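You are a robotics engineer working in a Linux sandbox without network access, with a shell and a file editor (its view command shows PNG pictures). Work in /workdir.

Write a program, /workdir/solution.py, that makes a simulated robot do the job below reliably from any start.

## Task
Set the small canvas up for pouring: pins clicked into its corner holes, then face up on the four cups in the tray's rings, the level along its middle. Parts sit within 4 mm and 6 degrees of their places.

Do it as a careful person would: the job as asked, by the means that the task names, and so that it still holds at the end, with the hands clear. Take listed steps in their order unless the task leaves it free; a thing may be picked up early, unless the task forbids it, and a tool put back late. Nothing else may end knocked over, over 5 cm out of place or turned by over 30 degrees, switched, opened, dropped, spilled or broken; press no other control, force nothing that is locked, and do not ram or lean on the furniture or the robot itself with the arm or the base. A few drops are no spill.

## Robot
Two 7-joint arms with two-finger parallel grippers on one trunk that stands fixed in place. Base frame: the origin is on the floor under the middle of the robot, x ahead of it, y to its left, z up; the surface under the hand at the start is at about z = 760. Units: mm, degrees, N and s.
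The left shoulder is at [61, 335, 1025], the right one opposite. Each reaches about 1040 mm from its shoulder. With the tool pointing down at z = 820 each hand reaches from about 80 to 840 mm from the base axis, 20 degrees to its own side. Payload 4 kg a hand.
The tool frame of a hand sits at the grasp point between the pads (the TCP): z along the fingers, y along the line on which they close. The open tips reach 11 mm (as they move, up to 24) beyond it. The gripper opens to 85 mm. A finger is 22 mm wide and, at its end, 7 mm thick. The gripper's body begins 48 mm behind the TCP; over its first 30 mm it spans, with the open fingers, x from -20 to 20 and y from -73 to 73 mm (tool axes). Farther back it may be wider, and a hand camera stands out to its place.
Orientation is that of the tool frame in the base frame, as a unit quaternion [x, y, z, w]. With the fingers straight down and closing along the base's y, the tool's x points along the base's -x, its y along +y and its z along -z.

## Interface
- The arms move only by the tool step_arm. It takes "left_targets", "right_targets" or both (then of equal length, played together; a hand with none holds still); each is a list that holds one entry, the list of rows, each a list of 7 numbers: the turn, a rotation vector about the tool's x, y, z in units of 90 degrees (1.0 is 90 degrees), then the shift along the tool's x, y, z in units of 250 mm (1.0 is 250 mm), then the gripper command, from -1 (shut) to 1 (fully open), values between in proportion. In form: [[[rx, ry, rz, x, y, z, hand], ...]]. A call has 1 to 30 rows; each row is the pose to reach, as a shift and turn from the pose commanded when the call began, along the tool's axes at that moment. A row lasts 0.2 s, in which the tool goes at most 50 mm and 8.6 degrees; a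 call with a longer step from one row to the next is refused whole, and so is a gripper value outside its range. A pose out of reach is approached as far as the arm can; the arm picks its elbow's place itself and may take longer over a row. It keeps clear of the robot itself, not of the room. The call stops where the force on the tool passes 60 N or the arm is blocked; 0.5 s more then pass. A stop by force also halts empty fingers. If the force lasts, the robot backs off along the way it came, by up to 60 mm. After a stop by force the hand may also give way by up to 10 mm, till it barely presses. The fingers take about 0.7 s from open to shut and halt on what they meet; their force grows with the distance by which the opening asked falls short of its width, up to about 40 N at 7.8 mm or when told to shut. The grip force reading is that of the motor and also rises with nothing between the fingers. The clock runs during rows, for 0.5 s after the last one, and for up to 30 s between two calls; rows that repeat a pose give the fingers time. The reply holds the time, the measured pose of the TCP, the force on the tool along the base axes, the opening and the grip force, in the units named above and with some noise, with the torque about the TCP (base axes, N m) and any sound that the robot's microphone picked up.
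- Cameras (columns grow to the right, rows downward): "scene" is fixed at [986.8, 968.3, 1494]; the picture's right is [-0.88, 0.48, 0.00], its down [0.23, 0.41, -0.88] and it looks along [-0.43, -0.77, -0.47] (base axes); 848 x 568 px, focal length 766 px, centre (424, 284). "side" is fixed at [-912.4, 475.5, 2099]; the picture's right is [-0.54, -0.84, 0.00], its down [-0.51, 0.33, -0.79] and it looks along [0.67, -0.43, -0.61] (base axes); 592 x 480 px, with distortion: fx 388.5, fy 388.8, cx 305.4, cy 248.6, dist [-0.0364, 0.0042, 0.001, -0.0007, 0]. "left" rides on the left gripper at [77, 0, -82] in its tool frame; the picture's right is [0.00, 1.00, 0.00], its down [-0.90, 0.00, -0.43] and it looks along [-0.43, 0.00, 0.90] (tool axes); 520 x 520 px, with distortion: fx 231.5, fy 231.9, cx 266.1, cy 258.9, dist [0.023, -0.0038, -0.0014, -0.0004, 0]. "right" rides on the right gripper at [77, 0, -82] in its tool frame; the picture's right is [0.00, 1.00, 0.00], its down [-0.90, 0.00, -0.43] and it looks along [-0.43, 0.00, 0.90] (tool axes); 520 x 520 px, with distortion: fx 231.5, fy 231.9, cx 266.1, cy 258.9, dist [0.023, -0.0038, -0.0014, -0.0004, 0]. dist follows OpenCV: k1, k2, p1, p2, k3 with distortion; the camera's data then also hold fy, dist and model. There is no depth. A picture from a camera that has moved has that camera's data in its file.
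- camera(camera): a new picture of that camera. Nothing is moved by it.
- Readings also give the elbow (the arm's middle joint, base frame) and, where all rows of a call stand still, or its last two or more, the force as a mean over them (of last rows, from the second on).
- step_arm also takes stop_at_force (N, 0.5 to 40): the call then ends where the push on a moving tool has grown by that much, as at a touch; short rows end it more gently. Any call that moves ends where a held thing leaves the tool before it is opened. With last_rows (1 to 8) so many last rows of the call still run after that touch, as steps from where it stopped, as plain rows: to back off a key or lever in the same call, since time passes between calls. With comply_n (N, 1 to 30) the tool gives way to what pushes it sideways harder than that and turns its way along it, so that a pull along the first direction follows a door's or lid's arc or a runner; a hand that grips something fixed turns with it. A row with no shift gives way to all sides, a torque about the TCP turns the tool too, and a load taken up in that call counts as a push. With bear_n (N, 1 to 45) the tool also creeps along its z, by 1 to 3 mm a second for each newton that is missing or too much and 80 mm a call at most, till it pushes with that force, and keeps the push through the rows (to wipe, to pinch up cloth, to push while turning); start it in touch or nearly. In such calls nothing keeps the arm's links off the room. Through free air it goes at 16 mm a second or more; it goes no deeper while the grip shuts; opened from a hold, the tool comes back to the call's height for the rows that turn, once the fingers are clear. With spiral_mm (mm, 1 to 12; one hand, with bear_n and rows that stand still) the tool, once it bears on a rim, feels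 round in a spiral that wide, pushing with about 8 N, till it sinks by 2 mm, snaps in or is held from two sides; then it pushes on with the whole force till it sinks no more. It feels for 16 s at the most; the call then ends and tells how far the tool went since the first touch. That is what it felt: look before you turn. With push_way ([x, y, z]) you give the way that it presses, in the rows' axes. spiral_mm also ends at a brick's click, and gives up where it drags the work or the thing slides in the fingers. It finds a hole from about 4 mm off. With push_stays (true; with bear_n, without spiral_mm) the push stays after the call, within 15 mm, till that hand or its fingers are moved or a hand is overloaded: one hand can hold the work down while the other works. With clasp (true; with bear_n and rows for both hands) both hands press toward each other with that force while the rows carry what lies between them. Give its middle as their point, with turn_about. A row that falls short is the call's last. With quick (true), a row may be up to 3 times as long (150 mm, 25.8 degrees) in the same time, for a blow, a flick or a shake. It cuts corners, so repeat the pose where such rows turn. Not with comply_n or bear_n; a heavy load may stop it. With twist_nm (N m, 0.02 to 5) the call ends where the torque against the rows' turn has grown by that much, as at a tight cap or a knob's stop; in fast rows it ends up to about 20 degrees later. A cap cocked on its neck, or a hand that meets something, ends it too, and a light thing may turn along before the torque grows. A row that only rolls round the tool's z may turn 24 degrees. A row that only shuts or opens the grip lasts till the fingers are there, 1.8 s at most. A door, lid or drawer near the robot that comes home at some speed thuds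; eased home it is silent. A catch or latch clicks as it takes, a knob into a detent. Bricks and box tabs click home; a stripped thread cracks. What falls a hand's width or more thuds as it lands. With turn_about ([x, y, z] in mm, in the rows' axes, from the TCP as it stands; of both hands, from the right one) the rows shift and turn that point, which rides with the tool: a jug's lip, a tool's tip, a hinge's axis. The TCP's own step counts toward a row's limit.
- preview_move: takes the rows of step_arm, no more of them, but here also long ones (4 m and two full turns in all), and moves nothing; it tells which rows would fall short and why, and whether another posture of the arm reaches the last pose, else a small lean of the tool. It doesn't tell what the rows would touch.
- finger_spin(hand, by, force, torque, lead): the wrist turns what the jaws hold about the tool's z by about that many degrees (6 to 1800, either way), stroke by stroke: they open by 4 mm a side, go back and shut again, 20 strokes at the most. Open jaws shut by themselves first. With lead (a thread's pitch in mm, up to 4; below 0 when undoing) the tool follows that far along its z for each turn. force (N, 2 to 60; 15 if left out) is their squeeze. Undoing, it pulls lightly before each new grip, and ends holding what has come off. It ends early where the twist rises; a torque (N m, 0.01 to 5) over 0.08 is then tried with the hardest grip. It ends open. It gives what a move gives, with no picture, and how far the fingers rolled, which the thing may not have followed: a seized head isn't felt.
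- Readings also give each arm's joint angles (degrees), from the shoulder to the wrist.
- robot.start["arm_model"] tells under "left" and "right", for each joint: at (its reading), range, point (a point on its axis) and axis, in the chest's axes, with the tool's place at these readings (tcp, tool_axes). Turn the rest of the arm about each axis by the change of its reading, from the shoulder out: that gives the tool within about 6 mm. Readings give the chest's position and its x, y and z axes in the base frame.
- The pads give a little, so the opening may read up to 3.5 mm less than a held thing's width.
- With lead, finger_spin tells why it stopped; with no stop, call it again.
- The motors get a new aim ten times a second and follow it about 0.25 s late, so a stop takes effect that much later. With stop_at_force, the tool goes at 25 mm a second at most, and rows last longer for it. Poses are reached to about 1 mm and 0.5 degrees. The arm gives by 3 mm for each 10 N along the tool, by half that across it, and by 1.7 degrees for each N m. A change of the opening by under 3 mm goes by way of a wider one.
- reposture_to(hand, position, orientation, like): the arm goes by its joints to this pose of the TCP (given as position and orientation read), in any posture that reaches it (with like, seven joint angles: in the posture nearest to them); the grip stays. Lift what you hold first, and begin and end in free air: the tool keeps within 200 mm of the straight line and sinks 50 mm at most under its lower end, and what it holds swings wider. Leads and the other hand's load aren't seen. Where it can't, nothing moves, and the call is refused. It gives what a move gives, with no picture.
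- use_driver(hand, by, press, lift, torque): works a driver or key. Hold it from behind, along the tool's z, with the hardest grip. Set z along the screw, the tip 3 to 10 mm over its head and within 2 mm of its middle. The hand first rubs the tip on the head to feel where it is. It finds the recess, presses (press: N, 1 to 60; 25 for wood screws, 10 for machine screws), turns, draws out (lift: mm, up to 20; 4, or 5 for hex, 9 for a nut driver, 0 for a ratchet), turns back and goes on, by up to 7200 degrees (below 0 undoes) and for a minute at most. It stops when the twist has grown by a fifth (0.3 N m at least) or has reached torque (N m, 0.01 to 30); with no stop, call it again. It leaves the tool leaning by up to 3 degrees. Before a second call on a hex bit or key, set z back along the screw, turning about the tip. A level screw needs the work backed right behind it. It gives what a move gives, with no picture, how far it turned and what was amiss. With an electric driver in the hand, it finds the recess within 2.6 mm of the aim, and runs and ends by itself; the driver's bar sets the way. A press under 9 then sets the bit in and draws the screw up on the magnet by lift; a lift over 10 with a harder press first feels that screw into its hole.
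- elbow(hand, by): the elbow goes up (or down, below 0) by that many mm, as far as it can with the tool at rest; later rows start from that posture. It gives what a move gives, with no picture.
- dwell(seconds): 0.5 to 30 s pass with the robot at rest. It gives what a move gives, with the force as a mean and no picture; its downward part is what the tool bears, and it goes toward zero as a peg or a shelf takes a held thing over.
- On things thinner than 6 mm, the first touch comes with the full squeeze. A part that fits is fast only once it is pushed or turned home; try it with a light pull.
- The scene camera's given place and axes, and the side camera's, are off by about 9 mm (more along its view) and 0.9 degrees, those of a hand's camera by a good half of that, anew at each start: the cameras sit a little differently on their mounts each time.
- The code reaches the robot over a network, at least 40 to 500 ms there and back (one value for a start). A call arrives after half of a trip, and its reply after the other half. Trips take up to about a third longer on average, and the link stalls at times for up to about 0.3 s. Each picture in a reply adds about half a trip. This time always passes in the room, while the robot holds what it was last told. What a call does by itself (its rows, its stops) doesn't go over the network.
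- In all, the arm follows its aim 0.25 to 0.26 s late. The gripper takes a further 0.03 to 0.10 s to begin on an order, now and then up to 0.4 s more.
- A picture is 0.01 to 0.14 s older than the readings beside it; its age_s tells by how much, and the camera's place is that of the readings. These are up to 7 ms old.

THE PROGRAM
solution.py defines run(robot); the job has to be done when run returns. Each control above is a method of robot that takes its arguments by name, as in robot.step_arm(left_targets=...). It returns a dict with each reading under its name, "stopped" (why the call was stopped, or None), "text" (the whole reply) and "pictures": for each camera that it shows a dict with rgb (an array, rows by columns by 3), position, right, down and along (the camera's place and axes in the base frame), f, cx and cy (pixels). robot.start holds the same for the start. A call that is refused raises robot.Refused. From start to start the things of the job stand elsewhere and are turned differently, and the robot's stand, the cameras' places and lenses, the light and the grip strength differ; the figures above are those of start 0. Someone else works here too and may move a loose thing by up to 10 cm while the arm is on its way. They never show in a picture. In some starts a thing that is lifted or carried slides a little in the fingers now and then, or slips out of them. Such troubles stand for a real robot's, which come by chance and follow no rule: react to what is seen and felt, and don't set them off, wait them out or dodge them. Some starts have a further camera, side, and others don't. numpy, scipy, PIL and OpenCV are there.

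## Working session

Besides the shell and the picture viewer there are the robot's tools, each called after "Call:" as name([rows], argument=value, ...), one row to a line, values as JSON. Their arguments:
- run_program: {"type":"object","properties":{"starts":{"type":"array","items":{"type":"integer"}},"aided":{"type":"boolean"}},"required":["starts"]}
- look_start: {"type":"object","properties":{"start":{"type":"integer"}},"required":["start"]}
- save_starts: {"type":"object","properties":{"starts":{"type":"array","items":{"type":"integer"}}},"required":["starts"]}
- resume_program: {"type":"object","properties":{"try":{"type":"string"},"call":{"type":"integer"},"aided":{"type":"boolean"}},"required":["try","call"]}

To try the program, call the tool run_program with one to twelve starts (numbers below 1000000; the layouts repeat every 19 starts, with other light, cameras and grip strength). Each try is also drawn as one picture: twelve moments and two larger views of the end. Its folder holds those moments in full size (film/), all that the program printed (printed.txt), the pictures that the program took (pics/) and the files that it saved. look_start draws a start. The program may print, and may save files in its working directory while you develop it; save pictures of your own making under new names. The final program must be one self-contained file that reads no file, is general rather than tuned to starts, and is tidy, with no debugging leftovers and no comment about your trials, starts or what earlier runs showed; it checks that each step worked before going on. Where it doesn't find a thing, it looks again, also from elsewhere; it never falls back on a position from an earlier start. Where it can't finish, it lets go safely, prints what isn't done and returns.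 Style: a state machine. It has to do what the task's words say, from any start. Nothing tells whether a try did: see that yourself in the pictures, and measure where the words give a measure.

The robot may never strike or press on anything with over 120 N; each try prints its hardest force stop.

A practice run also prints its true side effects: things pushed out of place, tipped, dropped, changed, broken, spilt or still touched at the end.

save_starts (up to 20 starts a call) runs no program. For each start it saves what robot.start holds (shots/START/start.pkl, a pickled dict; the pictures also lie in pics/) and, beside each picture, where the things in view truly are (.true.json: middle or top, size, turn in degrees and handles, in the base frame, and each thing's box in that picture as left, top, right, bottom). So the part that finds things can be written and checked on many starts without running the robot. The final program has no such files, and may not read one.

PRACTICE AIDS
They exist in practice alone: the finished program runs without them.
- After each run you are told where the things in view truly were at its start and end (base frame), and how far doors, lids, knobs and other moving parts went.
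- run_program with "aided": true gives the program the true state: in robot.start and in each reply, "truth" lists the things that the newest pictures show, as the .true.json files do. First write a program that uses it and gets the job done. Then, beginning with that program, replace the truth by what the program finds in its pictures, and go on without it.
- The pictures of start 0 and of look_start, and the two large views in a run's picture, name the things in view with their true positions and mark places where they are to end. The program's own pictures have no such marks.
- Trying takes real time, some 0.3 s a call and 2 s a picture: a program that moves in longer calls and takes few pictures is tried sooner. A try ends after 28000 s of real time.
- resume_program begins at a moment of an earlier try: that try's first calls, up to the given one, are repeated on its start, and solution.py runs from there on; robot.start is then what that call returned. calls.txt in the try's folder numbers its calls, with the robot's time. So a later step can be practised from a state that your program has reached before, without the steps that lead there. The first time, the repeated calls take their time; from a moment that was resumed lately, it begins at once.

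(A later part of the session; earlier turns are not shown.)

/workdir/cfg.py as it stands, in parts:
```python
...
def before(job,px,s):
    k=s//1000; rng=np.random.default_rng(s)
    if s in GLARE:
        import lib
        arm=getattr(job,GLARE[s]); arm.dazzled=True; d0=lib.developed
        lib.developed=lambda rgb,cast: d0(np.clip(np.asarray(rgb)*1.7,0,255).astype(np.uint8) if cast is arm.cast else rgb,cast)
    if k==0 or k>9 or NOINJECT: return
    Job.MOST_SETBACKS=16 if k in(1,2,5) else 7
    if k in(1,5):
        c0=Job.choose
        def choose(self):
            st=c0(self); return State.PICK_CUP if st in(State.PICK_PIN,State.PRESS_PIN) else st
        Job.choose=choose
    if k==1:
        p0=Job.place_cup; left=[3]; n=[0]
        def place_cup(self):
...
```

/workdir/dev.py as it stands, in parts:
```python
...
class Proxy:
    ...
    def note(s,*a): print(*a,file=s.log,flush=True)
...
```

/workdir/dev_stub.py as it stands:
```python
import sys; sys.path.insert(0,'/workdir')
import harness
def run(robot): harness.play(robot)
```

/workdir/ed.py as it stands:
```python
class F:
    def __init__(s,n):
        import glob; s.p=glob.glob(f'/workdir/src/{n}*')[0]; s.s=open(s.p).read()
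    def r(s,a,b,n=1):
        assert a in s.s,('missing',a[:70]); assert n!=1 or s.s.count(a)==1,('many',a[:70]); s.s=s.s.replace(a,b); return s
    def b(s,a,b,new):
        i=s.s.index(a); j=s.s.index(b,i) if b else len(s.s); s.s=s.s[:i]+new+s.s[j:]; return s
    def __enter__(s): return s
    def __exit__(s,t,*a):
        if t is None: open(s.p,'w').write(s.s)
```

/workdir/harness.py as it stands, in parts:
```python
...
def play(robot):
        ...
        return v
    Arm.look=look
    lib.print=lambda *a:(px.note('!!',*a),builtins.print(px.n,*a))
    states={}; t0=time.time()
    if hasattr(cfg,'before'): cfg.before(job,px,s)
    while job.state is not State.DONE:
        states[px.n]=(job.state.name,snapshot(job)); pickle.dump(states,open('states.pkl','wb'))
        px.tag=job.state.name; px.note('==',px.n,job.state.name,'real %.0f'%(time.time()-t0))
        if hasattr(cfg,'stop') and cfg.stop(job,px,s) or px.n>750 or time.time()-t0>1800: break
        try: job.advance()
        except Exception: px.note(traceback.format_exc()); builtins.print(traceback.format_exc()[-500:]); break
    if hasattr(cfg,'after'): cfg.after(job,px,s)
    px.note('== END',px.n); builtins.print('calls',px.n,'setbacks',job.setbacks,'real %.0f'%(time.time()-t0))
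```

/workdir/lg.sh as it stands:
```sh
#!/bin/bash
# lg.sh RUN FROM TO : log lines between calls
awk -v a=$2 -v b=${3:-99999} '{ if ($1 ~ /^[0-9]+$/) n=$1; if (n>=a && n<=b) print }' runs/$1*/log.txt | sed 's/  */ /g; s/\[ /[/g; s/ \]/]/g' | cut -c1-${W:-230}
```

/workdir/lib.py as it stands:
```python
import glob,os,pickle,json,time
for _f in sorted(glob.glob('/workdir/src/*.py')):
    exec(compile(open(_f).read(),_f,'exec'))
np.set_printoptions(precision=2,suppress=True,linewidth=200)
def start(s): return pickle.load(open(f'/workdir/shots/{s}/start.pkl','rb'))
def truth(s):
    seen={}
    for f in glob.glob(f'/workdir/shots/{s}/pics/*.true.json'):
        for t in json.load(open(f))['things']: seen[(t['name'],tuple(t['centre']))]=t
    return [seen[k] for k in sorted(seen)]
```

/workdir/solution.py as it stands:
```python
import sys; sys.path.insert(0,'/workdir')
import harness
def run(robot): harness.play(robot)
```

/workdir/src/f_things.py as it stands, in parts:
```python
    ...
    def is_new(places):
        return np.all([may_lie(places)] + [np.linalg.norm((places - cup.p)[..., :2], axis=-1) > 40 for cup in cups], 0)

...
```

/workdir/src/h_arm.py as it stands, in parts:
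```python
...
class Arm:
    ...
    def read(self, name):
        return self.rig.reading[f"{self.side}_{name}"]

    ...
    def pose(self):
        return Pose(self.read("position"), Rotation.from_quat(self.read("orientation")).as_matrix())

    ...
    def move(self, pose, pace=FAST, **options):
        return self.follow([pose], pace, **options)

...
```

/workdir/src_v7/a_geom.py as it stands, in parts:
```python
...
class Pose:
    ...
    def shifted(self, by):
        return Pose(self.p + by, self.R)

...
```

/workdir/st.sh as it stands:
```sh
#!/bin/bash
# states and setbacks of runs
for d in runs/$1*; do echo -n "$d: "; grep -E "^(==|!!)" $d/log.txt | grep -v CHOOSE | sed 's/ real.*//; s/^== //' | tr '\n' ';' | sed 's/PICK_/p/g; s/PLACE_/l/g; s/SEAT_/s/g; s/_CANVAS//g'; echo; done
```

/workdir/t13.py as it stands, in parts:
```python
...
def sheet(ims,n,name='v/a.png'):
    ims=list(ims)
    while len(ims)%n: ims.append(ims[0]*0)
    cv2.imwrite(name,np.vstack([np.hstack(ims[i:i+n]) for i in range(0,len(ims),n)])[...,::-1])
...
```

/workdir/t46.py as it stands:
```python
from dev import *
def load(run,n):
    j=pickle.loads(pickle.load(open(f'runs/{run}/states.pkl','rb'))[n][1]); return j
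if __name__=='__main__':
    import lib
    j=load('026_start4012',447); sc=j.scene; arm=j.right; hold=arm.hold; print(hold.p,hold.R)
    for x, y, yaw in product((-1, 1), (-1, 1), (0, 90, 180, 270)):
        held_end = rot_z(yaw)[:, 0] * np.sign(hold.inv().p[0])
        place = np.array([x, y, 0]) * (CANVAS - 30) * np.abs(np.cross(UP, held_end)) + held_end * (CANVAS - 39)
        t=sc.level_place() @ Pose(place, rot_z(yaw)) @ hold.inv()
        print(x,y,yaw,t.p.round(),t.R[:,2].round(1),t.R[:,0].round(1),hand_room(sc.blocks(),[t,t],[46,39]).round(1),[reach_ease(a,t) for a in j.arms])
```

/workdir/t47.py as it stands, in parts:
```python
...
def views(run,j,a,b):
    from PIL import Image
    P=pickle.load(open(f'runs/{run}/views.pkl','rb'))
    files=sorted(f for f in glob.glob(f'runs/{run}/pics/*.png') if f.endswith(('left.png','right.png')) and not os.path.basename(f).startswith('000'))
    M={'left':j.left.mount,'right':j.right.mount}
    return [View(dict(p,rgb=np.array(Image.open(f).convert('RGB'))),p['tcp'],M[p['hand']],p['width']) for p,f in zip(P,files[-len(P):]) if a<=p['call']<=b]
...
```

```bash
cd /workdir && ./st.sh 038_start100010; W=250 ./lg.sh 038_start100010 0 270 | grep  "find_cups\|fit_cup"; cat > t66.py <<'E'
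from t47 import *
run='038_start100010'; j=load(run,165); V=views(run,j,165,190); print(len(V)); V2=views(run,j,230,238)
sheet([V[5].rgb[:400],V[6].rgb[:400],V2[0].rgb[:400],V2[1].rgb[:400]],2)
E
timeout 200 python t66.py
```

```text
runs/038_start100010: 0 SURVEY;50 pPIN;68 sPIN;78 PRESS_PIN;86 pPIN;102 sPIN;112 pPIN;130 sPIN;141 PRESS_PIN;151 pPIN;!! pPIN: the fingers don't get round the pin;162 RECOVER;165 SURVEY;184 pPIN;198 TURN_PIN;204 pPIN;222 sPIN;232 pCUP;!! pCUP: the cup is no longer where it was seen;238 RECOVER;241 SURVEY;260 pCUP;271 lCUP;282 pCUP;293 lCUP;305 pCUP;317 lCUP;329 pCUP;341 lCUP;353 LIFT;370 PASS;383 LAY;394 CHECK;402 pLEVEL;414 LAY_LEVEL;422 CHECK;430 FINISH;!! The canvas is set up for pouring.;END 432;
 > find_cups [<473.9 -343.2 793.8 y0.0 e0.3 z0.3> <727.3 -473.9 793.0 y0.0 e-0.1 z0.6> <794.3 -297.1 792.5 y-0.0 e-0.5 z0.7> <623.8 -501.0 791.0 y0.0 e-0.0 z10.0>]
 > find_cups [<794.2 -297.0 793.2 y-0.0 e-0.3 z0.8> <473.9 -343.2 793.6 y0.0 e0.5 z0.7> <727.5 -473.6 793.2 y0.0 e0.3 z0.4> <724.8 -187.5 772.7 y-44.7 e-82.6 z97.3>]
 > fit_cup [<723.6 -182.7 766.6 y-51.3 e-54.3 z125.5> 0.37]
 > find_cups [<794.0 -297.2 792.6 y-0.0 e-0.4 z0.7> <473.7 -343.4 793.9 y0.0 e0.1 z0.3> <727.5 -473.8 793.5 y-0.0 e-0.5 z0.5> <623.8 -501.0 791.2 y0.0 e-0.3 z9.8>]
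 > fit_cup [<794.7 -297.2 793.6 y0.0 e0.1 z0.2> 0.95]
11
```

View /workdir/v/a.png

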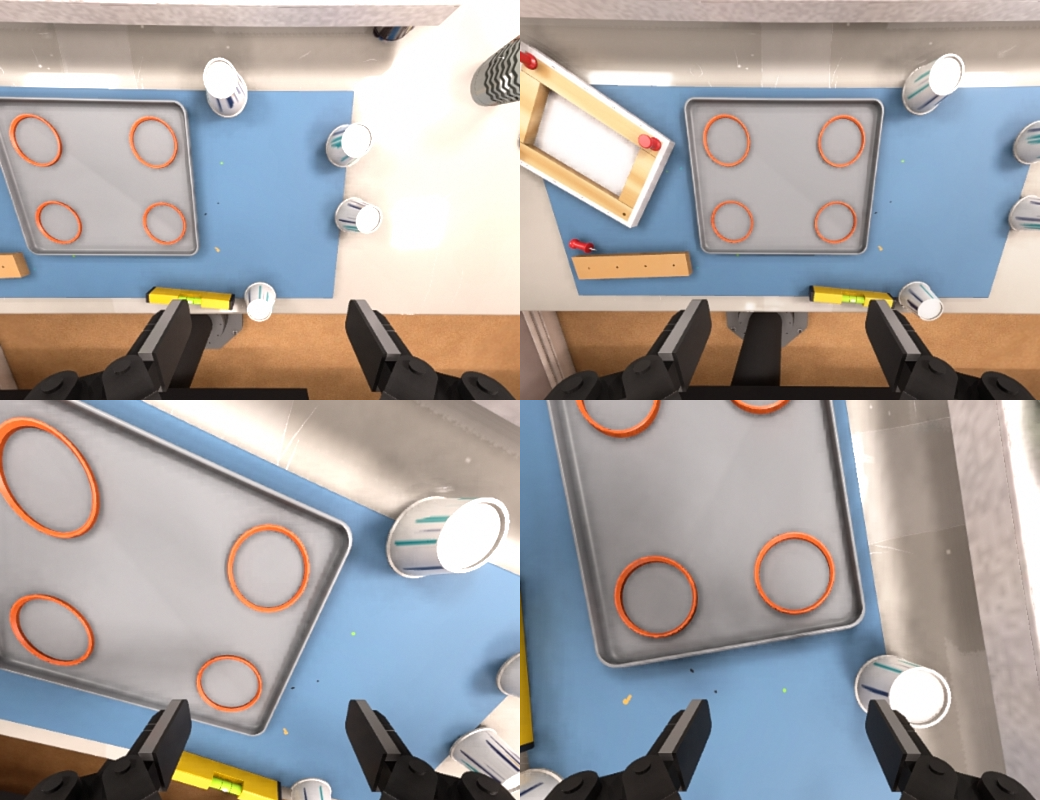

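```bash
cd /workdir && cat > e1.py <<'E'
from ed import F
with F('f') as f:
    f.r('''            if share > least and is_new(cup.p) and len(cups) < count:''','''            if share > least and cup.p[2] > TABLE_Z + 19 and is_new(cup.p) and len(cups) < count:''')
E
python e1.py; sed -i "s/^CALL=.*/CALL=403; TRY='038'; NOINJECT=True; STEPS=120/" cfg.py; cp dev_stub.py solution.py; head -5 runs/038_start100011/calls.txt; sed -n '402,406p' runs/038_start100011/calls.txt | cut -c1-120
```

```text
1 3.7 s step_arm
2 6.8 s step_arm
3 10.6 s step_arm
4 14.1 s step_arm
5 15.6 s step_arm
402 835.9 s step_arm
403 837.0 s step_arm
404 840.5 s step_arm
405 843.6 s step_arm
406 843.7 s camera
```

Call:
resume_program(try="038_start100011", call=403, aided=true)

```text
start 100011: the program ran to its end; ended at 1107 s after 124 calls; force stops 0; side effects: small canvas is still touched; picture: runs/039_start100011/film.png
truly, at the start (base frame, mm): drip tray middle [670.0, -50.0, 776.0], turned -90.0 degrees; riser cup middle [475.0, -173.0, 793.0], turned -30.0 degrees; riser cup middle [606.0, -446.0, 791.0], turned 34.0 degrees; riser cup middle [740.0, -265.0, 793.0], turned 50.0 degrees; riser cup middle [747.0, -441.0, 792.0], turned 87.0 degrees; small canvas middle [718.0, 250.0, 777.0], turned 118.0 degrees; pocket level middle [485.0, -321.0, 783.0], turned -107.0 degrees; giant push pin middle [495.0, 249.0, 777.0], turned 155.0 degrees; giant push pin middle [489.0, 48.0, 777.0], turned 88.0 degrees; giant push pin middle [490.0, 124.0, 777.0], turned 91.0 degrees; giant push pin middle [577.0, 261.0, 777.0], turned -33.0 degrees; cork block middle [535.0, 210.0, 776.0], turned -90.0 degrees; blue work board middle [635.0, -50.0, 764.0], turned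 -90.0 degrees; paint cup middle [810.0, -625.0, 816.0], turned -70.0 degrees; stand cup middle [887.0, -475.0, 786.0], turned -10.0 degrees; teal paint bottle middle [924.0, 42.0, 870.0], turned -91.0 degrees
truly, at the end (base frame, mm): drip tray middle [670.0, -50.0, 776.0], turned -90.0 degrees; riser cup middle [731.0, -138.0, 797.0], turned -30.0 degrees; riser cup middle [610.0, -137.0, 797.0], turned 36.0 degrees; riser cup middle [732.0, 35.0, 797.0], turned 60.0 degrees; riser cup middle [610.0, 34.0, 797.0], turned 91.0 degrees; small canvas middle [669.0, -48.0, 869.0], turned 91.0 degrees; pocket level middle [435.0, -308.0, 770.0], turned -109.0 degrees; giant push pin middle [601.0, 244.0, 777.0], turned -3.0 degrees; giant push pin middle [637.0, 150.0, 777.0], turned 67.0 degrees; giant push pin middle [611.0, -135.0, 853.0], turned -99.0 degrees; giant push pin middle [578.0, 260.0, 777.0], turned -34.0 degrees; blue work board middle [635.0, -50.0, 764.0], turned -90.0 degrees; dark blue paint bottle middle [926.0, -141.0, 870.0], turned -92.0 degrees; green paint bottle middle [923.0, -91.0, 870.0], turned -91.0 degrees; cream paint bottle middle [924.0, -47.0, 870.0], turned -91.0 degrees; gold paint bottle middle [923.0, -3.0, 870.0], turned -91.0 degrees
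truly, parts that move: teal paint bottle nozzle turns from 0 (shut) to 180 (open) degrees: 0 at the start, 0 to 0 on the way, 0 at the end
404 LAY_LEVEL: the right arm stopped in row 10 (right hand): the held thing left the tool; the commanded pose is now the measured one
calls 527 setbacks 1 real 213
```

```bash
cd /workdir && ./st.sh 039; W=220 ./lg.sh 039_start100011 403 530 | grep -v " step \| camera \|T held" | head -60
```

```text
runs/039_start100011: 403 LAY_LEVEL;!! LAY_LEVEL: the right arm stopped in row 10 (right hand): the held thing left the tool; the commanded pose is now the measured one;404 RECOVER;407 SURVEY;426 REGRIP;441 SURVEY;456 LAY;473 CHECK;481 REGRIP;494 LAY;506 CHECK;513 REGRIP;527 LAY;END 527;
!! LAY_LEVEL: the right arm stopped in row 10 (right hand): the held thing left the tool; the commanded pose is now the measured one
== 404 RECOVER real 2
== 407 SURVEY real 4
 > find_canvas <667.3 -90.4 820.7 y89.9 e-24.0 z156.0>
 > find_cork <535.3 210.3 776.0 y90.0 e0.0 z0.0>
 > find_level [<433.7 -306.4 768.6 y71.0 e3.2 z47.3> 1.55]
 > find_level [None 0.00]
 > find_cups [<731.8 35.6 796.9 y0.0 e-0.6 z0.7> <610.2 34.6 796.9 y-0.0 e0.1 z0.5>]
== 426 CHOOSE real 54
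== 426 REGRIP_CANVAS real 54
 > refit canvas_face_shape from <667.3 -90.4 820.7 y89.9 e-24.0 z156.0> [<667.4 -90.9 820.6 y89.8 e-23.7 z156.3> 0.97]
== 441 SURVEY real 85
 > find_tray <670.0 -50.0 776.0 y90.0 e0.0 z0.0>
 > fit tray_shape from <670.0 -50.0 776.0 y90.0 e0.0 z0.0> [<670.3 -49.8 776.0 y89.9 e0.0 z0.0> 0.73]
 > find_cups [<731.3 -137.8 797.5 y-0.0 e0.3 z0.3> <610.6 -137.1 797.0 y0.0 e-0.2 z0.3> <610.3 34.8 796.9 y-0.0 e0.1 z0.1> <731.9 35.5 797.4 y0.0 e-0.1 z0.2>]
== 456 CHOOSE real 115
== 456 LAY_CANVAS real 115
 > refit canvas_face_shape from <670.6 -50.4 881.9 y89.8 e0.2 z179.7> [<671.9 -50.4 880.8 y89.7 e0.0 z179.4> 0.93]
 > refit canvas_face_shape from <669.9 -48.9 867.3 y90.2 e-0.3 z179.7> [<670.0 -49.2 867.6 y90.2 e-0.3 z179.7> 0.93]
== 473 CHECK real 141
 > refit canvas_face_shape from <669.5 -49.2 854.6 y90.3 e0.1 z179.9> [<669.7 -48.7 844.0 y90.3 e-7.1 z172.9> 0.96]
== 481 CHOOSE real 152
== 481 REGRIP_CANVAS real 152
 > refit canvas_face_shape from <669.7 -48.7 844.0 y90.3 e-7.1 z172.9> [<669.6 -48.7 843.9 y90.3 e-7.3 z172.7> 0.98]
== 494 LAY_CANVAS real 168
 > refit canvas_face_shape from <670.7 -48.9 881.0 y89.9 e0.2 z179.7> [<671.1 -49.1 880.4 y89.8 e0.2 z179.3> 0.92]
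== 506 CHECK real 184
 > refit canvas_face_shape from <670.0 -49.8 855.1 y89.8 e0.0 z179.8> [<669.9 -49.0 844.1 y90.0 e-7.0 z173.0> 0.97]
== 513 CHOOSE real 194
== 513 REGRIP_CANVAS real 194
 > refit canvas_face_shape from <669.9 -49.0 844.1 y90.0 e-7.0 z173.0> [<670.1 -49.1 844.0 y90.0 e-7.0 z173.0> 0.98]
== 527 LAY_CANVAS real 213
== END 527
```

View /workdir/runs/039_start100011/film.png

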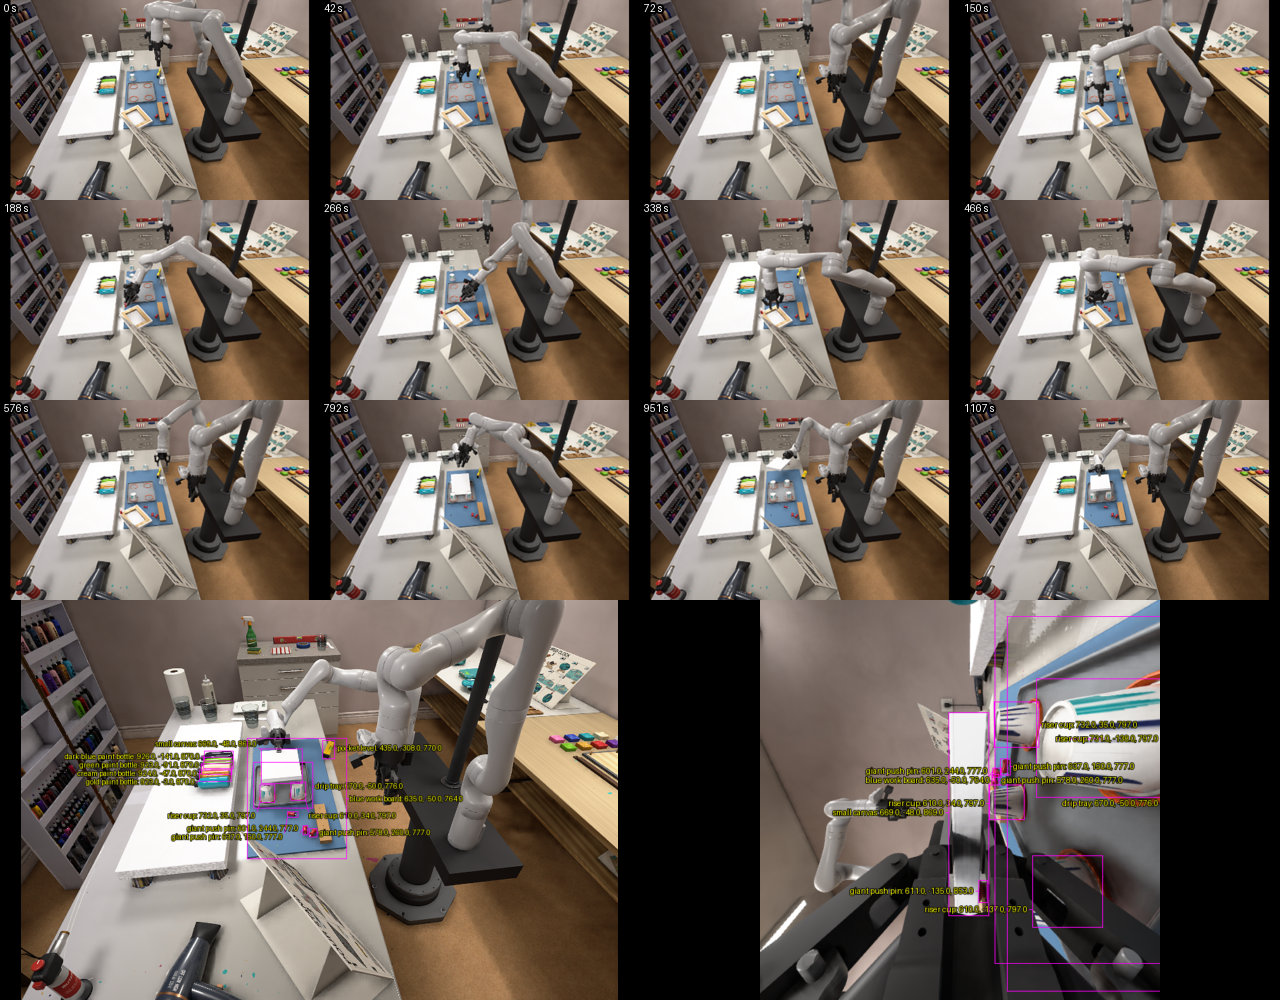

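```bash
cd /workdir && python - <<'E'
s=open('cfg.py').read()
s=s.replace("CALL=403; TRY='038'; NOINJECT=True; STEPS=120","CALL=0; TRY='038'; NOINJECT=False; STEPS=120")
s=s.replace("""    Job.MOST_SETBACKS=16""","""    if k==7:
        h7=Job.shut; todo={'level':[20],'cup':[0,14,0,8]}
        def shut7(self,arm,name,grip,thing):
            d=todo[name].pop(0) if todo.get(name) else 0
            if d:
                px.note('INJECT slide',name,d); by=-d*arm.pose.R[:,2]; arm.move(arm.pose.shifted(by),Arm.SLOW); thing=thing.shifted(by)
                grip=replace(grip,width=grip.width-0.3*d*(name=='cup'))
            h7(self,arm,name,grip,thing)
        Job.shut=shut7; return
    Job.MOST_SETBACKS=16""")
open('cfg.py','w').write(s)
E
sed -i 's/px.n>750 or time.time()-t0>1800/px.n>900 or time.time()-t0>2400/' harness.py; head -8 cfg.py; python -c "import lib"; cat solution.py
```

```text
"""Dev only. Fault injection by the thousands of the start number:
1: cups tipped on purpose (no pins)   2: pins dropped   3: canvas (left), level dropped   4: canvas (right) dropped
5: cups dropped on their way (no pins)   6: everything once, at random"""
from lib import *
CALL=0; TRY='038'; NOINJECT=False; STEPS=120
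GLARE={100007:'right'}
def stop(job,px,s):
    k=s//1000
import sys; sys.path.insert(0,'/workdir')
import harness
def run(robot): harness.play(robot)
```

Call:
run_program(starts=[100011,100007,7012,7013,7014,100021,100023,100024,100027,100028,6005,6011], aided=true)

```text
start 100011: the program ran to its end; ended at 954 s after 466 calls; force stops 0; side effects: none; picture: runs/040_start100011/film.png
truly, at the start (base frame, mm): drip tray middle [670.0, -50.0, 776.0], turned -90.0 degrees; riser cup middle [475.0, -173.0, 793.0], turned -30.0 degrees; riser cup middle [606.0, -446.0, 791.0], turned 34.0 degrees; riser cup middle [740.0, -265.0, 793.0], turned 50.0 degrees; riser cup middle [747.0, -441.0, 792.0], turned 87.0 degrees; small canvas middle [718.0, 250.0, 777.0], turned 118.0 degrees; pocket level middle [485.0, -321.0, 783.0], turned -107.0 degrees; giant push pin middle [495.0, 249.0, 777.0], turned 155.0 degrees; giant push pin middle [489.0, 48.0, 777.0], turned 88.0 degrees; giant push pin middle [490.0, 124.0, 777.0], turned 91.0 degrees; giant push pin middle [577.0, 261.0, 777.0], turned -33.0 degrees; cork block middle [535.0, 210.0, 776.0], turned -90.0 degrees; blue work board middle [635.0, -50.0, 764.0], turned -90.0 degrees; paint cup middle [810.0, -625.0, 816.0], turned -70.0 degrees; stand cup middle [887.0, -475.0, 786.0], turned -10.0 degrees; teal paint bottle middle [924.0, 42.0, 870.0], turned -91.0 degrees
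truly, at the end (base frame, mm): drip tray middle [640.0, -81.0, 776.0], turned -90.0 degrees; riser cup middle [700.0, 4.0, 797.0], turned -60.0 degrees; riser cup middle [580.0, -166.0, 797.0], turned 35.0 degrees; riser cup middle [701.0, -167.0, 797.0], turned 120.0 degrees; riser cup middle [579.0, 4.0, 797.0], turned 87.0 degrees; small canvas middle [641.0, -81.0, 855.0], turned 90.0 degrees; pocket level middle [641.0, -81.0, 879.0], turned -90.0 degrees; giant push pin middle [701.0, 4.0, 839.0], turned 180.0 degrees; giant push pin middle [581.0, -167.0, 839.0], turned -97.0 degrees; giant push pin middle [581.0, 4.0, 839.0], turned 56.0 degrees; pour stand leaflet middle [625.0, 620.0, 893.0], turned -60.0 degrees; cork block middle [535.0, 210.0, 776.0], turned -90.0 degrees
truly, parts that move: teal paint bottle nozzle turns from 0 (shut) to 180 (open) degrees: 0 at the start, 0 to 0 on the way, 0 at the end
257 PLACE_CUP: the tray is no longer where it was seen
466 The canvas is set up for pouring.
calls 466 setbacks 1 real 761

start 100007: the program ran to its end; ended at 959 s after 429 calls; force stops 0; side effects: none; picture: runs/040_start100007/film.png
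truly, at the start (base frame, mm): drip tray middle [610.0, -82.0, 776.0], turned -89.0 degrees; riser cup middle [443.0, -174.0, 793.0], turned 45.0 degrees; riser cup middle [589.0, -486.0, 790.0], turned -79.0 degrees; riser cup middle [704.0, -290.0, 793.0], turned -180.0 degrees; riser cup middle [684.0, -392.0, 793.0], turned 121.0 degrees; small canvas middle [674.0, 241.0, 777.0], turned -3.0 degrees; pocket level middle [467.0, -412.0, 783.0], turned 97.0 degrees; giant push pin middle [523.0, 105.0, 777.0], turned -88.0 degrees; giant push pin middle [517.0, 188.0, 777.0], turned 25.0 degrees; giant push pin middle [426.0, -36.0, 777.0], turned 67.0 degrees; giant push pin middle [420.0, -104.0, 777.0], turned -7.0 degrees; cork block middle [473.0, 176.0, 776.0], turned -89.0 degrees; blue work board middle [575.0, -83.0, 764.0], turned -89.0 degrees
truly, at the end (base frame, mm): drip tray middle [610.0, -82.0, 776.0], turned -89.0 degrees; riser cup middle [669.0, 4.0, 797.0], turned 45.0 degrees; riser cup middle [550.0, -169.0, 797.0], turned -78.0 degrees; riser cup middle [550.0, 3.0, 797.0], turned 121.0 degrees; small canvas middle [611.0, -83.0, 855.0], turned -89.0 degrees; pocket level middle [611.0, -81.0, 879.0], turned 90.0 degrees; giant push pin middle [552.0, -169.0, 839.0], turned -36.0 degrees; giant push pin middle [670.0, 3.0, 839.0], turned -2.0 degrees; giant push pin middle [672.0, -168.0, 839.0], turned 136.0 degrees; giant push pin middle [550.0, 2.0, 839.0], turned 62.0 degrees; pour stand leaflet middle [580.0, 578.0, 893.0], turned -63.0 degrees; cork block middle [473.0, 176.0, 776.0], turned -89.0 degrees
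truly, parts that move: dryer switch slides from 0 (shut) to 16 (open) mm: -0 at the start, -0 to -0 on the way, -0 at the end; teal paint bottle nozzle turns from 0 (shut) to 180 (open) degrees: 0 at the start, 0 to 0 on the way, 0 at the end
117 PICK_PIN: the pin has moved
429 The canvas is set up for pouring.
calls 429 setbacks 1 real 778

start 7012: the program ran to its end; ended at 673 s after 368 calls; force stops 0; side effects: none; picture: runs/040_start7012/film.png
truly, at the start (base frame, mm): drip tray middle [620.0, -100.0, 776.0], turned -90.0 degrees; riser cup middle [567.0, -297.0, 793.0], turned 16.0 degrees; riser cup middle [460.0, -202.0, 793.0], turned 4.0 degrees; riser cup middle [711.0, -291.0, 793.0], turned 96.0 degrees; riser cup middle [740.0, -469.0, 792.0], turned 103.0 degrees; small canvas middle [645.0, 173.0, 777.0], turned -90.0 degrees; pocket level middle [599.0, -424.0, 783.0], turned 34.0 degrees; giant push pin middle [429.0, -59.0, 777.0], turned 161.0 degrees; giant push pin middle [404.0, -59.0, 769.0], turned -167.0 degrees; giant push pin middle [410.0, 157.0, 771.0], turned -75.0 degrees; giant push pin middle [434.0, 249.0, 777.0], turned -112.0 degrees; blue work board middle [585.0, -100.0, 764.0], turned -90.0 degrees; cork block middle [485.0, 160.0, 776.0], turned -90.0 degrees; teal paint bottle middle [874.0, -8.0, 870.0], turned -91.0 degrees; gold paint bottle middle [873.0, -53.0, 870.0], turned -91.0 degrees; cream paint bottle middle [874.0, -97.0, 870.0], turned -91.0 degrees
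truly, at the end (base frame, mm): drip tray middle [620.0, -100.0, 776.0], turned -90.0 degrees; riser cup middle [559.0, -16.0, 797.0], turned 15.0 degrees; riser cup middle [680.0, -14.0, 797.0], turned 5.0 degrees; riser cup middle [678.0, -186.0, 797.0], turned 97.0 degrees; riser cup middle [560.0, -186.0, 797.0], turned 59.0 degrees; small canvas middle [620.0, -100.0, 855.0], turned -90.0 degrees; pocket level middle [620.0, -98.0, 879.0], turned 90.0 degrees; giant push pin middle [560.0, -186.0, 839.0], turned -91.0 degrees; pour stand leaflet middle [578.0, 542.0, 893.0], turned -59.0 degrees; cork block middle [485.0, 160.0, 776.0], turned -90.0 degrees
truly, parts that move: dryer switch slides from 0 (shut) to 16 (open) mm: -0 at the start, -0 to -0 on the way, -0 at the end; dark blue paint bottle nozzle turns from 0 (shut) to 180 (open) degrees: 0 at the start, 0 to 0 on the way, 0 at the end
368 The canvas is set up for pouring.
calls 368 setbacks 0 real 561

start 7013: the program ran to its end; ended at 908 s after 430 calls; force stops 0; side effects: none; picture: runs/040_start7013/film.png
truly, at the start (base frame, mm): drip tray middle [570.0, 0.0, 776.0], turned -90.0 degrees; riser cup middle [560.0, -219.0, 793.0], turned -177.0 degrees; riser cup middle [575.0, -308.0, 793.0], turned 93.0 degrees; riser cup middle [693.0, -300.0, 793.0], turned 80.0 degrees; riser cup middle [588.0, -405.0, 790.0], turned -9.0 degrees; small canvas middle [629.0, 285.0, 777.0], turned -82.0 degrees; pocket level middle [433.0, -301.0, 783.0], turned -82.0 degrees; giant push pin middle [355.0, 207.0, 771.0], turned -121.0 degrees; giant push pin middle [400.0, 114.0, 777.0], turned -147.0 degrees; giant push pin middle [396.0, 28.0, 777.0], turned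 -108.0 degrees; giant push pin middle [405.0, 405.0, 769.0], turned -109.0 degrees; cork block middle [435.0, 260.0, 776.0], turned -90.0 degrees; blue work board middle [535.0, 0.0, 764.0], turned -90.0 degrees; dark blue paint bottle middle [826.0, -91.0, 870.0], turned -92.0 degrees; green paint bottle middle [823.0, -41.0, 870.0], turned -91.0 degrees; stand cup middle [787.0, -425.0, 786.0], turned -10.0 degrees
truly, at the end (base frame, mm): drip tray middle [570.0, 0.0, 776.0], turned -90.0 degrees; riser cup middle [630.0, 85.0, 797.0], turned -176.0 degrees; riser cup middle [509.0, 86.0, 797.0], turned 93.0 degrees; riser cup middle [632.0, -85.0, 797.0], turned 80.0 degrees; riser cup middle [509.0, -86.0, 797.0], turned -10.0 degrees; small canvas middle [570.0, -1.0, 855.0], turned -90.0 degrees; pocket level middle [570.0, 0.0, 879.0], turned -91.0 degrees; giant push pin middle [511.0, 85.0, 839.0], turned -62.0 degrees; giant push pin middle [510.0, -86.0, 839.0], turned -37.0 degrees; giant push pin middle [631.0, 84.0, 839.0], turned 145.0 degrees; cork block middle [435.0, 260.0, 776.0], turned -90.0 degrees; pour stand leaflet middle [540.0, 673.0, 893.0], turned -60.0 degrees; paint cup middle [710.0, -575.0, 816.0], turned -70.0 degrees
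65 PICK_PIN: the pin has moved
430 The canvas is set up for pouring.
calls 430 setbacks 1 real 714

start 7014: the program ran to its end; ended at 810 s after 447 calls; force stops 0; side effects: none; picture: runs/040_start7014/film.png
truly, at the start (base frame, mm): drip tray middle [620.0, 50.0, 776.0], turned -90.0 degrees; riser cup middle [527.0, -166.0, 793.0], turned -142.0 degrees; riser cup middle [544.0, -350.0, 790.0], turned -96.0 degrees; riser cup middle [696.0, -156.0, 793.0], turned -133.0 degrees; riser cup middle [729.0, -340.0, 791.0], turned -52.0 degrees; small canvas middle [670.0, 326.0, 777.0], turned 93.0 degrees; pocket level middle [386.0, -33.0, 769.0], turned -103.0 degrees; giant push pin middle [450.0, 277.0, 777.0], turned -1.0 degrees; giant push pin middle [418.0, 472.0, 769.0], turned 49.0 degrees; giant push pin middle [535.0, 333.0, 777.0], turned -126.0 degrees; giant push pin middle [461.0, -33.0, 777.0], turned -30.0 degrees; blue work board middle [585.0, 50.0, 764.0], turned -90.0 degrees; cork block middle [485.0, 310.0, 776.0], turned -90.0 degrees
truly, at the end (base frame, mm): drip tray middle [620.0, 50.0, 776.0], turned -90.0 degrees; riser cup middle [678.0, -36.0, 797.0], turned -142.0 degrees; riser cup middle [560.0, -35.0, 797.0], turned -96.0 degrees; riser cup middle [680.0, 135.0, 797.0], turned -133.0 degrees; riser cup middle [560.0, 136.0, 797.0], turned -53.0 degrees; small canvas middle [620.0, 50.0, 855.0], turned 89.0 degrees; pocket level middle [619.0, 49.0, 879.0], turned 89.0 degrees; giant push pin middle [560.0, 136.0, 839.0], turned -85.0 degrees; giant push pin middle [559.0, -35.0, 839.0], turned 163.0 degrees; cork block middle [485.0, 310.0, 776.0], turned -90.0 degrees; pour stand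 leaflet middle [575.0, 720.0, 893.0], turned -60.0 degrees
364 PICK_LEVEL: the fingers missed the level
447 The canvas is set up for pouring.
calls 447 setbacks 1 real 657

start 100021: the program ran to its end; ended at 793 s after 388 calls; force stops 0; side effects: none; picture: runs/040_start100021/film.png
truly, at the start (base frame, mm): drip tray middle [670.0, 50.0, 776.0], turned -90.0 degrees; riser cup middle [452.0, 1.0, 790.0], turned 37.0 degrees; riser cup middle [640.0, -212.0, 793.0], turned -5.0 degrees; riser cup middle [756.0, -145.0, 793.0], turned -23.0 degrees; riser cup middle [730.0, -271.0, 793.0], turned -116.0 degrees; small canvas middle [704.0, 358.0, 777.0], turned 12.0 degrees; pocket level middle [507.0, -288.0, 783.0], turned -170.0 degrees; giant push pin middle [516.0, 414.0, 777.0], turned -71.0 degrees; giant push pin middle [466.0, 182.0, 773.0], turned -90.0 degrees; giant push pin middle [638.0, 214.0, 777.0], turned 46.0 degrees; giant push pin middle [461.0, 221.0, 771.0], turned -132.0 degrees; cork block middle [535.0, 310.0, 776.0], turned -90.0 degrees; blue work board middle [635.0, 50.0, 764.0], turned -90.0 degrees; teal paint bottle middle [924.0, 142.0, 870.0], turned -91.0 degrees; gold paint bottle middle [923.0, 97.0, 870.0], turned -91.0 degrees; cream paint bottle middle [924.0, 53.0, 870.0], turned -91.0 degrees
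truly, at the end (base frame, mm): drip tray middle [670.0, 50.0, 776.0], turned -90.0 degrees; riser cup middle [729.0, -36.0, 797.0], turned -55.0 degrees; riser cup middle [609.0, 136.0, 797.0], turned -5.0 degrees; riser cup middle [730.0, 137.0, 797.0], turned -23.0 degrees; riser cup middle [610.0, -35.0, 797.0], turned -117.0 degrees; small canvas middle [671.0, 50.0, 855.0], turned 90.0 degrees; pocket level middle [672.0, 49.0, 879.0], turned 90.0 degrees; giant push pin middle [731.0, -36.0, 839.0], turned -90.0 degrees; giant push pin middle [731.0, 135.0, 839.0], turned 100.0 degrees; giant push pin middle [611.0, -35.0, 839.0], turned -104.0 degrees; giant push pin middle [611.0, 136.0, 839.0], turned -157.0 degrees; cork block middle [535.0, 310.0, 776.0], turned -90.0 degrees; pour stand leaflet middle [636.0, 705.0, 893.0], turned -58.0 degrees
388 The canvas is set up for pouring.
calls 388 setbacks 0 real 639

start 100023: the program ran to its end; ended at 794 s after 376 calls; force stops 0; side effects: none; picture: runs/040_start100023/film.png
truly, at the start (base frame, mm): drip tray middle [670.0, 0.0, 776.0], turned -90.0 degrees; riser cup middle [647.0, -228.0, 793.0], turned -136.0 degrees; riser cup middle [631.0, -358.0, 793.0], turned -152.0 degrees; riser cup middle [778.0, -200.0, 793.0], turned -135.0 degrees; riser cup middle [740.0, -310.0, 793.0], turned 120.0 degrees; small canvas middle [695.0, 273.0, 777.0], turned -90.0 degrees; pocket level middle [504.0, -252.0, 783.0], turned -34.0 degrees; giant push pin middle [490.0, 42.0, 777.0], turned 11.0 degrees; giant push pin middle [590.0, 406.0, 769.0], turned 151.0 degrees; giant push pin middle [484.0, 151.0, 777.0], turned -43.0 degrees; giant push pin middle [521.0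, -49.0, 777.0], turned -3.0 degrees; cork block middle [535.0, 260.0, 776.0], turned -90.0 degrees; blue work board middle [635.0, 0.0, 764.0], turned -90.0 degrees
truly, at the end (base frame, mm): drip tray middle [670.0, 0.0, 776.0], turned -90.0 degrees; riser cup middle [730.0, -87.0, 797.0], turned -136.0 degrees; riser cup middle [609.0, -85.0, 797.0], turned -152.0 degrees; riser cup middle [730.0, 86.0, 797.0], turned -135.0 degrees; riser cup middle [610.0, 86.0, 797.0], turned 121.0 degrees; small canvas middle [670.0, 0.0, 855.0], turned -90.0 degrees; pocket level middle [669.0, 0.0, 879.0], turned -89.0 degrees; giant push pin middle [609.0, 85.0, 839.0], turned 147.0 degrees; giant push pin middle [729.0, 86.0, 839.0], turned 10.0 degrees; cork block middle [535.0, 260.0, 776.0], turned -90.0 degrees; pour stand leaflet middle [644.0, 682.0, 893.0], turned -61.0 degrees
truly, parts that move: dryer switch slides from 0 (shut) to 16 (open) mm: -0 at the start, -0 to -0 on the way, -0 at the end
376 The canvas is set up for pouring.
calls 376 setbacks 0 real 596

start 100024: the program ran to its end; ended at 872 s after 435 calls; force stops 0; side effects: none; picture: runs/040_start100024/film.png
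truly, at the start (base frame, mm): drip tray middle [635.0, 8.0, 776.0], turned -89.0 degrees; riser cup middle [460.0, 24.0, 793.0], turned -92.0 degrees; riser cup middle [408.0, -266.0, 791.0], turned 118.0 degrees; riser cup middle [681.0, -229.0, 793.0], turned -120.0 degrees; riser cup middle [686.0, -346.0, 793.0], turned 60.0 degrees; small canvas middle [645.0, 273.0, 777.0], turned -90.0 degrees; pocket level middle [497.0, -354.0, 783.0], turned 93.0 degrees; giant push pin middle [537.0, 329.0, 777.0], turned -172.0 degrees; giant push pin middle [409.0, -5.0, 769.0], turned -177.0 degrees; giant push pin middle [409.0, 107.0, 769.0], turned 5.0 degrees; giant push pin middle [406.0, 231.0, 771.0], turned 88.0 degrees; cork block middle [485.0, 260.0, 776.0], turned -90.0 degrees; blue work board middle [585.0, 0.0, 764.0], turned -90.0 degrees; teal paint bottle middle [874.0, 92.0, 870.0], turned -91.0 degrees; gold paint bottle middle [873.0, 47.0, 870.0], turned -91.0 degrees; cream paint bottle middle [874.0, 3.0, 870.0], turned -91.0 degrees
truly, at the end (base frame, mm): drip tray middle [635.0, 8.0, 776.0], turned -89.0 degrees; riser cup middle [460.0, 24.0, 793.0], turned -92.0 degrees; riser cup middle [408.0, -266.0, 791.0], turned 118.0 degrees; riser cup middle [681.0, -229.0, 793.0], turned -120.0 degrees; riser cup middle [686.0, -346.0, 793.0], turned 60.0 degrees; small canvas middle [644.0, 273.0, 777.0], turned -90.0 degrees; pocket level middle [497.0, -354.0, 783.0], turned 93.0 degrees; giant push pin middle [709.0, 477.0, 769.0], turned 175.0 degrees; giant push pin middle [704.0, 359.0, 793.0], turned -86.0 degrees; giant push pin middle [585.0, 188.0, 793.0], turned -142.0 degrees; giant push pin middle [704.0, 188.0, 793.0],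 turned 64.0 degrees; cork block middle [485.0, 260.0, 776.0], turned -90.0 degrees; pour stand leaflet middle [583.0, 670.0, 893.0], turned -58.0 degrees
108 PRESS_PIN: the pin isn't in its hole
176 PICK_PIN: the left camera can't be brought over [710. 483. 770.]
199 PICK_PIN: the left camera can't be brought over [710. 483. 769.]
219 PICK_PIN: the left camera can't be brought over [711. 483. 769.]
291 PICK_PIN: the left camera can't be brought over [711. 483. 769.]
313 PICK_PIN: the left camera can't be brought over [710. 483. 769.]
333 PICK_PIN: the left camera can't be brought over [710. 483. 769.]
353 PICK_PIN: the left camera can't be brought over [710. 483. 769.]
373 PICK_PIN: the left camera can't be brought over [710. 483. 769.]
393 PICK_PIN: the left camera can't be brought over [711. 483. 768.]
413 PICK_PIN: the left camera can't be brought over [711. 483. 770.]
433 PICK_PIN: the left camera can't be brought over [710. 483. 770.]
435 Not done: pins in the canvas, cups in the rings, canvas on the cups, level on the canvas
calls 435 setbacks 12 real 818

start 100027: the program ran to its end; ended at 879 s after 456 calls; force stops 0; side effects: none; picture: runs/040_start100027/film.png
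truly, at the start (base frame, mm): drip tray middle [622.0, -86.0, 776.0], turned -91.0 degrees; riser cup middle [530.0, -268.0, 793.0], turned -6.0 degrees; riser cup middle [429.0, -134.0, 793.0], turned 111.0 degrees; riser cup middle [674.0, -489.0, 790.0], turned -85.0 degrees; riser cup middle [649.0, -386.0, 793.0], turned -13.0 degrees; small canvas middle [654.0, 186.0, 777.0], turned -91.0 degrees; pocket level middle [506.0, -377.0, 783.0], turned -176.0 degrees; giant push pin middle [536.0, 262.0, 777.0], turned -32.0 degrees; giant push pin middle [475.0, 48.0, 777.0], turned -11.0 degrees; giant push pin middle [462.0, 242.0, 777.0], turned -29.0 degrees; giant push pin middle [435.0, -34.0, 777.0], turned 54.0 degrees; cork block middle [493.0, 177.0, 776.0], turned -91.0 degrees; blue work board middle [587.0, -85.0, 764.0], turned -91.0 degrees
truly, at the end (base frame, mm): drip tray middle [622.0, -86.0, 776.0], turned -91.0 degrees; riser cup middle [684.0, -2.0, 797.0], turned -6.0 degrees; riser cup middle [680.0, -173.0, 797.0], turned 110.0 degrees; riser cup middle [559.0, -169.0, 797.0], turned -85.0 degrees; riser cup middle [564.0, 1.0, 797.0], turned -13.0 degrees; small canvas middle [622.0, -85.0, 855.0], turned -91.0 degrees; pocket level middle [622.0, -84.0, 879.0], turned -91.0 degrees; giant push pin middle [684.0, -1.0, 839.0], turned 16.0 degrees; giant push pin middle [561.0, -169.0, 839.0], turned 152.0 degrees; pour stand leaflet middle [591.0, 559.0, 893.0], turned -66.0 degrees; cork block middle [493.0, 177.0, 776.0], turned -91.0 degrees
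truly, parts that move: dryer switch slides from 0 (shut) to 16 (open) mm: -0 at the start, -0 to -0 on the way, -0 at the end
456 The canvas is set up for pouring.
calls 456 setbacks 0 real 678

start 100028: the program ran to its end; ended at 757 s after 415 calls; force stops 0; side effects: none; picture: runs/040_start100028/film.png
truly, at the start (base frame, mm): drip tray middle [670.0, 0.0, 776.0], turned -90.0 degrees; riser cup middle [661.0, -267.0, 793.0], turned 67.0 degrees; riser cup middle [625.0, -404.0, 790.0], turned 111.0 degrees; riser cup middle [808.0, -215.0, 792.0], turned -95.0 degrees; riser cup middle [784.0, -332.0, 793.0], turned 11.0 degrees; small canvas middle [714.0, 239.0, 777.0], turned -1.0 degrees; pocket level middle [526.0, -178.0, 783.0], turned -170.0 degrees; giant push pin middle [433.0, 279.0, 769.0], turned 144.0 degrees; giant push pin middle [481.0, 192.0, 777.0], turned 26.0 degrees; giant push pin middle [575.0, 241.0, 777.0], turned -24.0 degrees; giant push pin middle [483.0, 124.0, 777.0], turned -89.0 degrees; cork block middle [535.0, 260.0, 776.0], turned -90.0 degrees; blue work board middle [635.0, 0.0, 764.0], turned -90.0 degrees
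truly, at the end (base frame, mm): drip tray middle [670.0, 0.0, 776.0], turned -90.0 degrees; riser cup middle [730.0, -86.0, 797.0], turned 67.0 degrees; riser cup middle [609.0, -85.0, 797.0], turned 119.0 degrees; riser cup middle [732.0, 85.0, 797.0], turned -96.0 degrees; riser cup middle [610.0, 86.0, 797.0], turned 11.0 degrees; small canvas middle [671.0, 1.0, 855.0], turned 90.0 degrees; pocket level middle [670.0, 0.0, 879.0], turned 91.0 degrees; giant push pin middle [611.0, 86.0, 839.0], turned -83.0 degrees; giant push pin middle [731.0, 86.0, 839.0], turned -50.0 degrees; giant push pin middle [611.0, -85.0, 839.0], turned 103.0 degrees; cork block middle [534.0, 260.0, 776.0], turned -90.0 degrees; pour stand leaflet middle [646.0, 677.0, 893.0], turned -62.0 degrees
truly, parts that move: teal paint bottle nozzle turns from 0 (shut) to 180 (open) degrees: 0 at the start, 0 to 0 on the way, 0 at the end; dark blue paint bottle nozzle turns from 0 (shut) to 180 (open) degrees: 0 at the start, 0 to 0 on the way, 0 at the end
278 PICK_CUP: the cup has moved
415 The canvas is set up for pouring.
calls 415 setbacks 1 real 622

start 6005: the program ran to its end; ended at 1168 s after 582 calls; force stops 0; side effects: none; picture: runs/040_start6005/film.png
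truly, at the start (base frame, mm): drip tray middle [620.0, -100.0, 776.0], turned -90.0 degrees; riser cup middle [567.0, -297.0, 793.0], turned 16.0 degrees; riser cup middle [460.0, -202.0, 793.0], turned 4.0 degrees; riser cup middle [711.0, -291.0, 793.0], turned 96.0 degrees; riser cup middle [740.0, -469.0, 792.0], turned 103.0 degrees; small canvas middle [645.0, 173.0, 777.0], turned -90.0 degrees; pocket level middle [599.0, -424.0, 783.0], turned 34.0 degrees; giant push pin middle [429.0, -59.0, 777.0], turned 161.0 degrees; giant push pin middle [404.0, -59.0, 769.0], turned -167.0 degrees; giant push pin middle [410.0, 157.0, 771.0], turned -75.0 degrees; giant push pin middle [434.0, 249.0, 777.0], turned -112.0 degrees; cork block middle [485.0, 160.0, 776.0], turned -90.0 degrees; blue work board middle [585.0, -100.0, 764.0], turned -90.0 degrees; paint cup middle [760.0, -675.0, 816.0], turned -70.0 degrees
truly, at the end (base frame, mm): drip tray middle [620.0, -100.0, 776.0], turned -90.0 degrees; riser cup middle [560.0, -15.0, 797.0], turned 17.0 degrees; riser cup middle [680.0, -16.0, 797.0], turned 7.0 degrees; riser cup middle [680.0, -186.0, 797.0], turned 96.0 degrees; riser cup middle [561.0, -187.0, 797.0], turned 58.0 degrees; small canvas middle [620.0, -100.0, 855.0], turned -90.0 degrees; pocket level middle [621.0, -100.0, 879.0], turned 90.0 degrees; giant push pin middle [560.0, -14.0, 839.0], turned 20.0 degrees; giant push pin middle [680.0, -15.0, 839.0], turned -179.0 degrees; giant push pin middle [560.0, -185.0, 839.0], turned -87.0 degrees; pour stand leaflet middle [578.0, 542.0, 893.0], turned -59.0 degrees; cork block middle [485.0, 160.0, 776.0], turned -90.0 degrees
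truly, parts that move: dryer switch slides from 0 (shut) to 16 (open) mm: -0 at the start, -0 to -0 on the way, -0 at the end; dark blue paint bottle nozzle turns from 0 (shut) to 180 (open) degrees: 0 at the start, 0 to 0 on the way, 0 at the end
71 SEAT_PIN: the pin has slipped out of the left hand
273 PLACE_CUP: the cup has slipped out of the right hand
416 PASS_CANVAS: the canvas has slipped out of the left hand
506 LAY_LEVEL: the level has slipped out of the right hand
582 The canvas is set up for pouring.
calls 582 setbacks 4 real 890

start 6011: the program ran to its end; ended at 1199 s after 627 calls; force stops 0; side effects: none; picture: runs/040_start6011/film.png
truly, at the start (base frame, mm): drip tray middle [670.0, 0.0, 776.0], turned -90.0 degrees; riser cup middle [647.0, -228.0, 793.0], turned -136.0 degrees; riser cup middle [631.0, -358.0, 793.0], turned -152.0 degrees; riser cup middle [778.0, -200.0, 793.0], turned -135.0 degrees; riser cup middle [740.0, -310.0, 793.0], turned 120.0 degrees; small canvas middle [695.0, 273.0, 777.0], turned -90.0 degrees; pocket level middle [504.0, -252.0, 783.0], turned -34.0 degrees; giant push pin middle [490.0, 42.0, 777.0], turned 11.0 degrees; giant push pin middle [590.0, 406.0, 769.0], turned 151.0 degrees; giant push pin middle [484.0, 151.0, 777.0], turned -43.0 degrees; giant push pin middle [521.0, -49.0, 777.0], turned -3.0 degrees; cork block middle [535.0, 260.0, 776.0], turned -90.0 degrees; blue work board middle [635.0, 0.0, 764.0], turned -90.0 degrees; teal paint bottle middle [924.0, 92.0, 870.0], turned -91.0 degrees; gold paint bottle middle [923.0, 47.0, 870.0], turned -91.0 degrees
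truly, at the end (base frame, mm): drip tray middle [670.0, 0.0, 776.0], turned -90.0 degrees; riser cup middle [731.0, -85.0, 797.0], turned -136.0 degrees; riser cup middle [610.0, -87.0, 797.0], turned -153.0 degrees; riser cup middle [729.0, 86.0, 797.0], turned -65.0 degrees; riser cup middle [610.0, 84.0, 797.0], turned 120.0 degrees; small canvas middle [670.0, -1.0, 856.0], turned -90.0 degrees; pocket level middle [670.0, -1.0, 880.0], turned 90.0 degrees; cork block middle [535.0, 260.0, 776.0], turned -90.0 degrees; pour stand leaflet middle [644.0, 682.0, 893.0], turned -61.0 degrees
67 SEAT_PIN: the pin has slipped out of the left hand
163 PICK_PIN: the pin has moved
304 PLACE_CUP: the cup has slipped out of the right hand
439 PASS_CANVAS: the canvas has slipped out of the left hand
525 LAY_LEVEL: the level has slipped out of the right hand
551 PICK_LEVEL: the level can't be taken
627 The canvas is set up for pouring.
calls 627 setbacks 6 real 937
```

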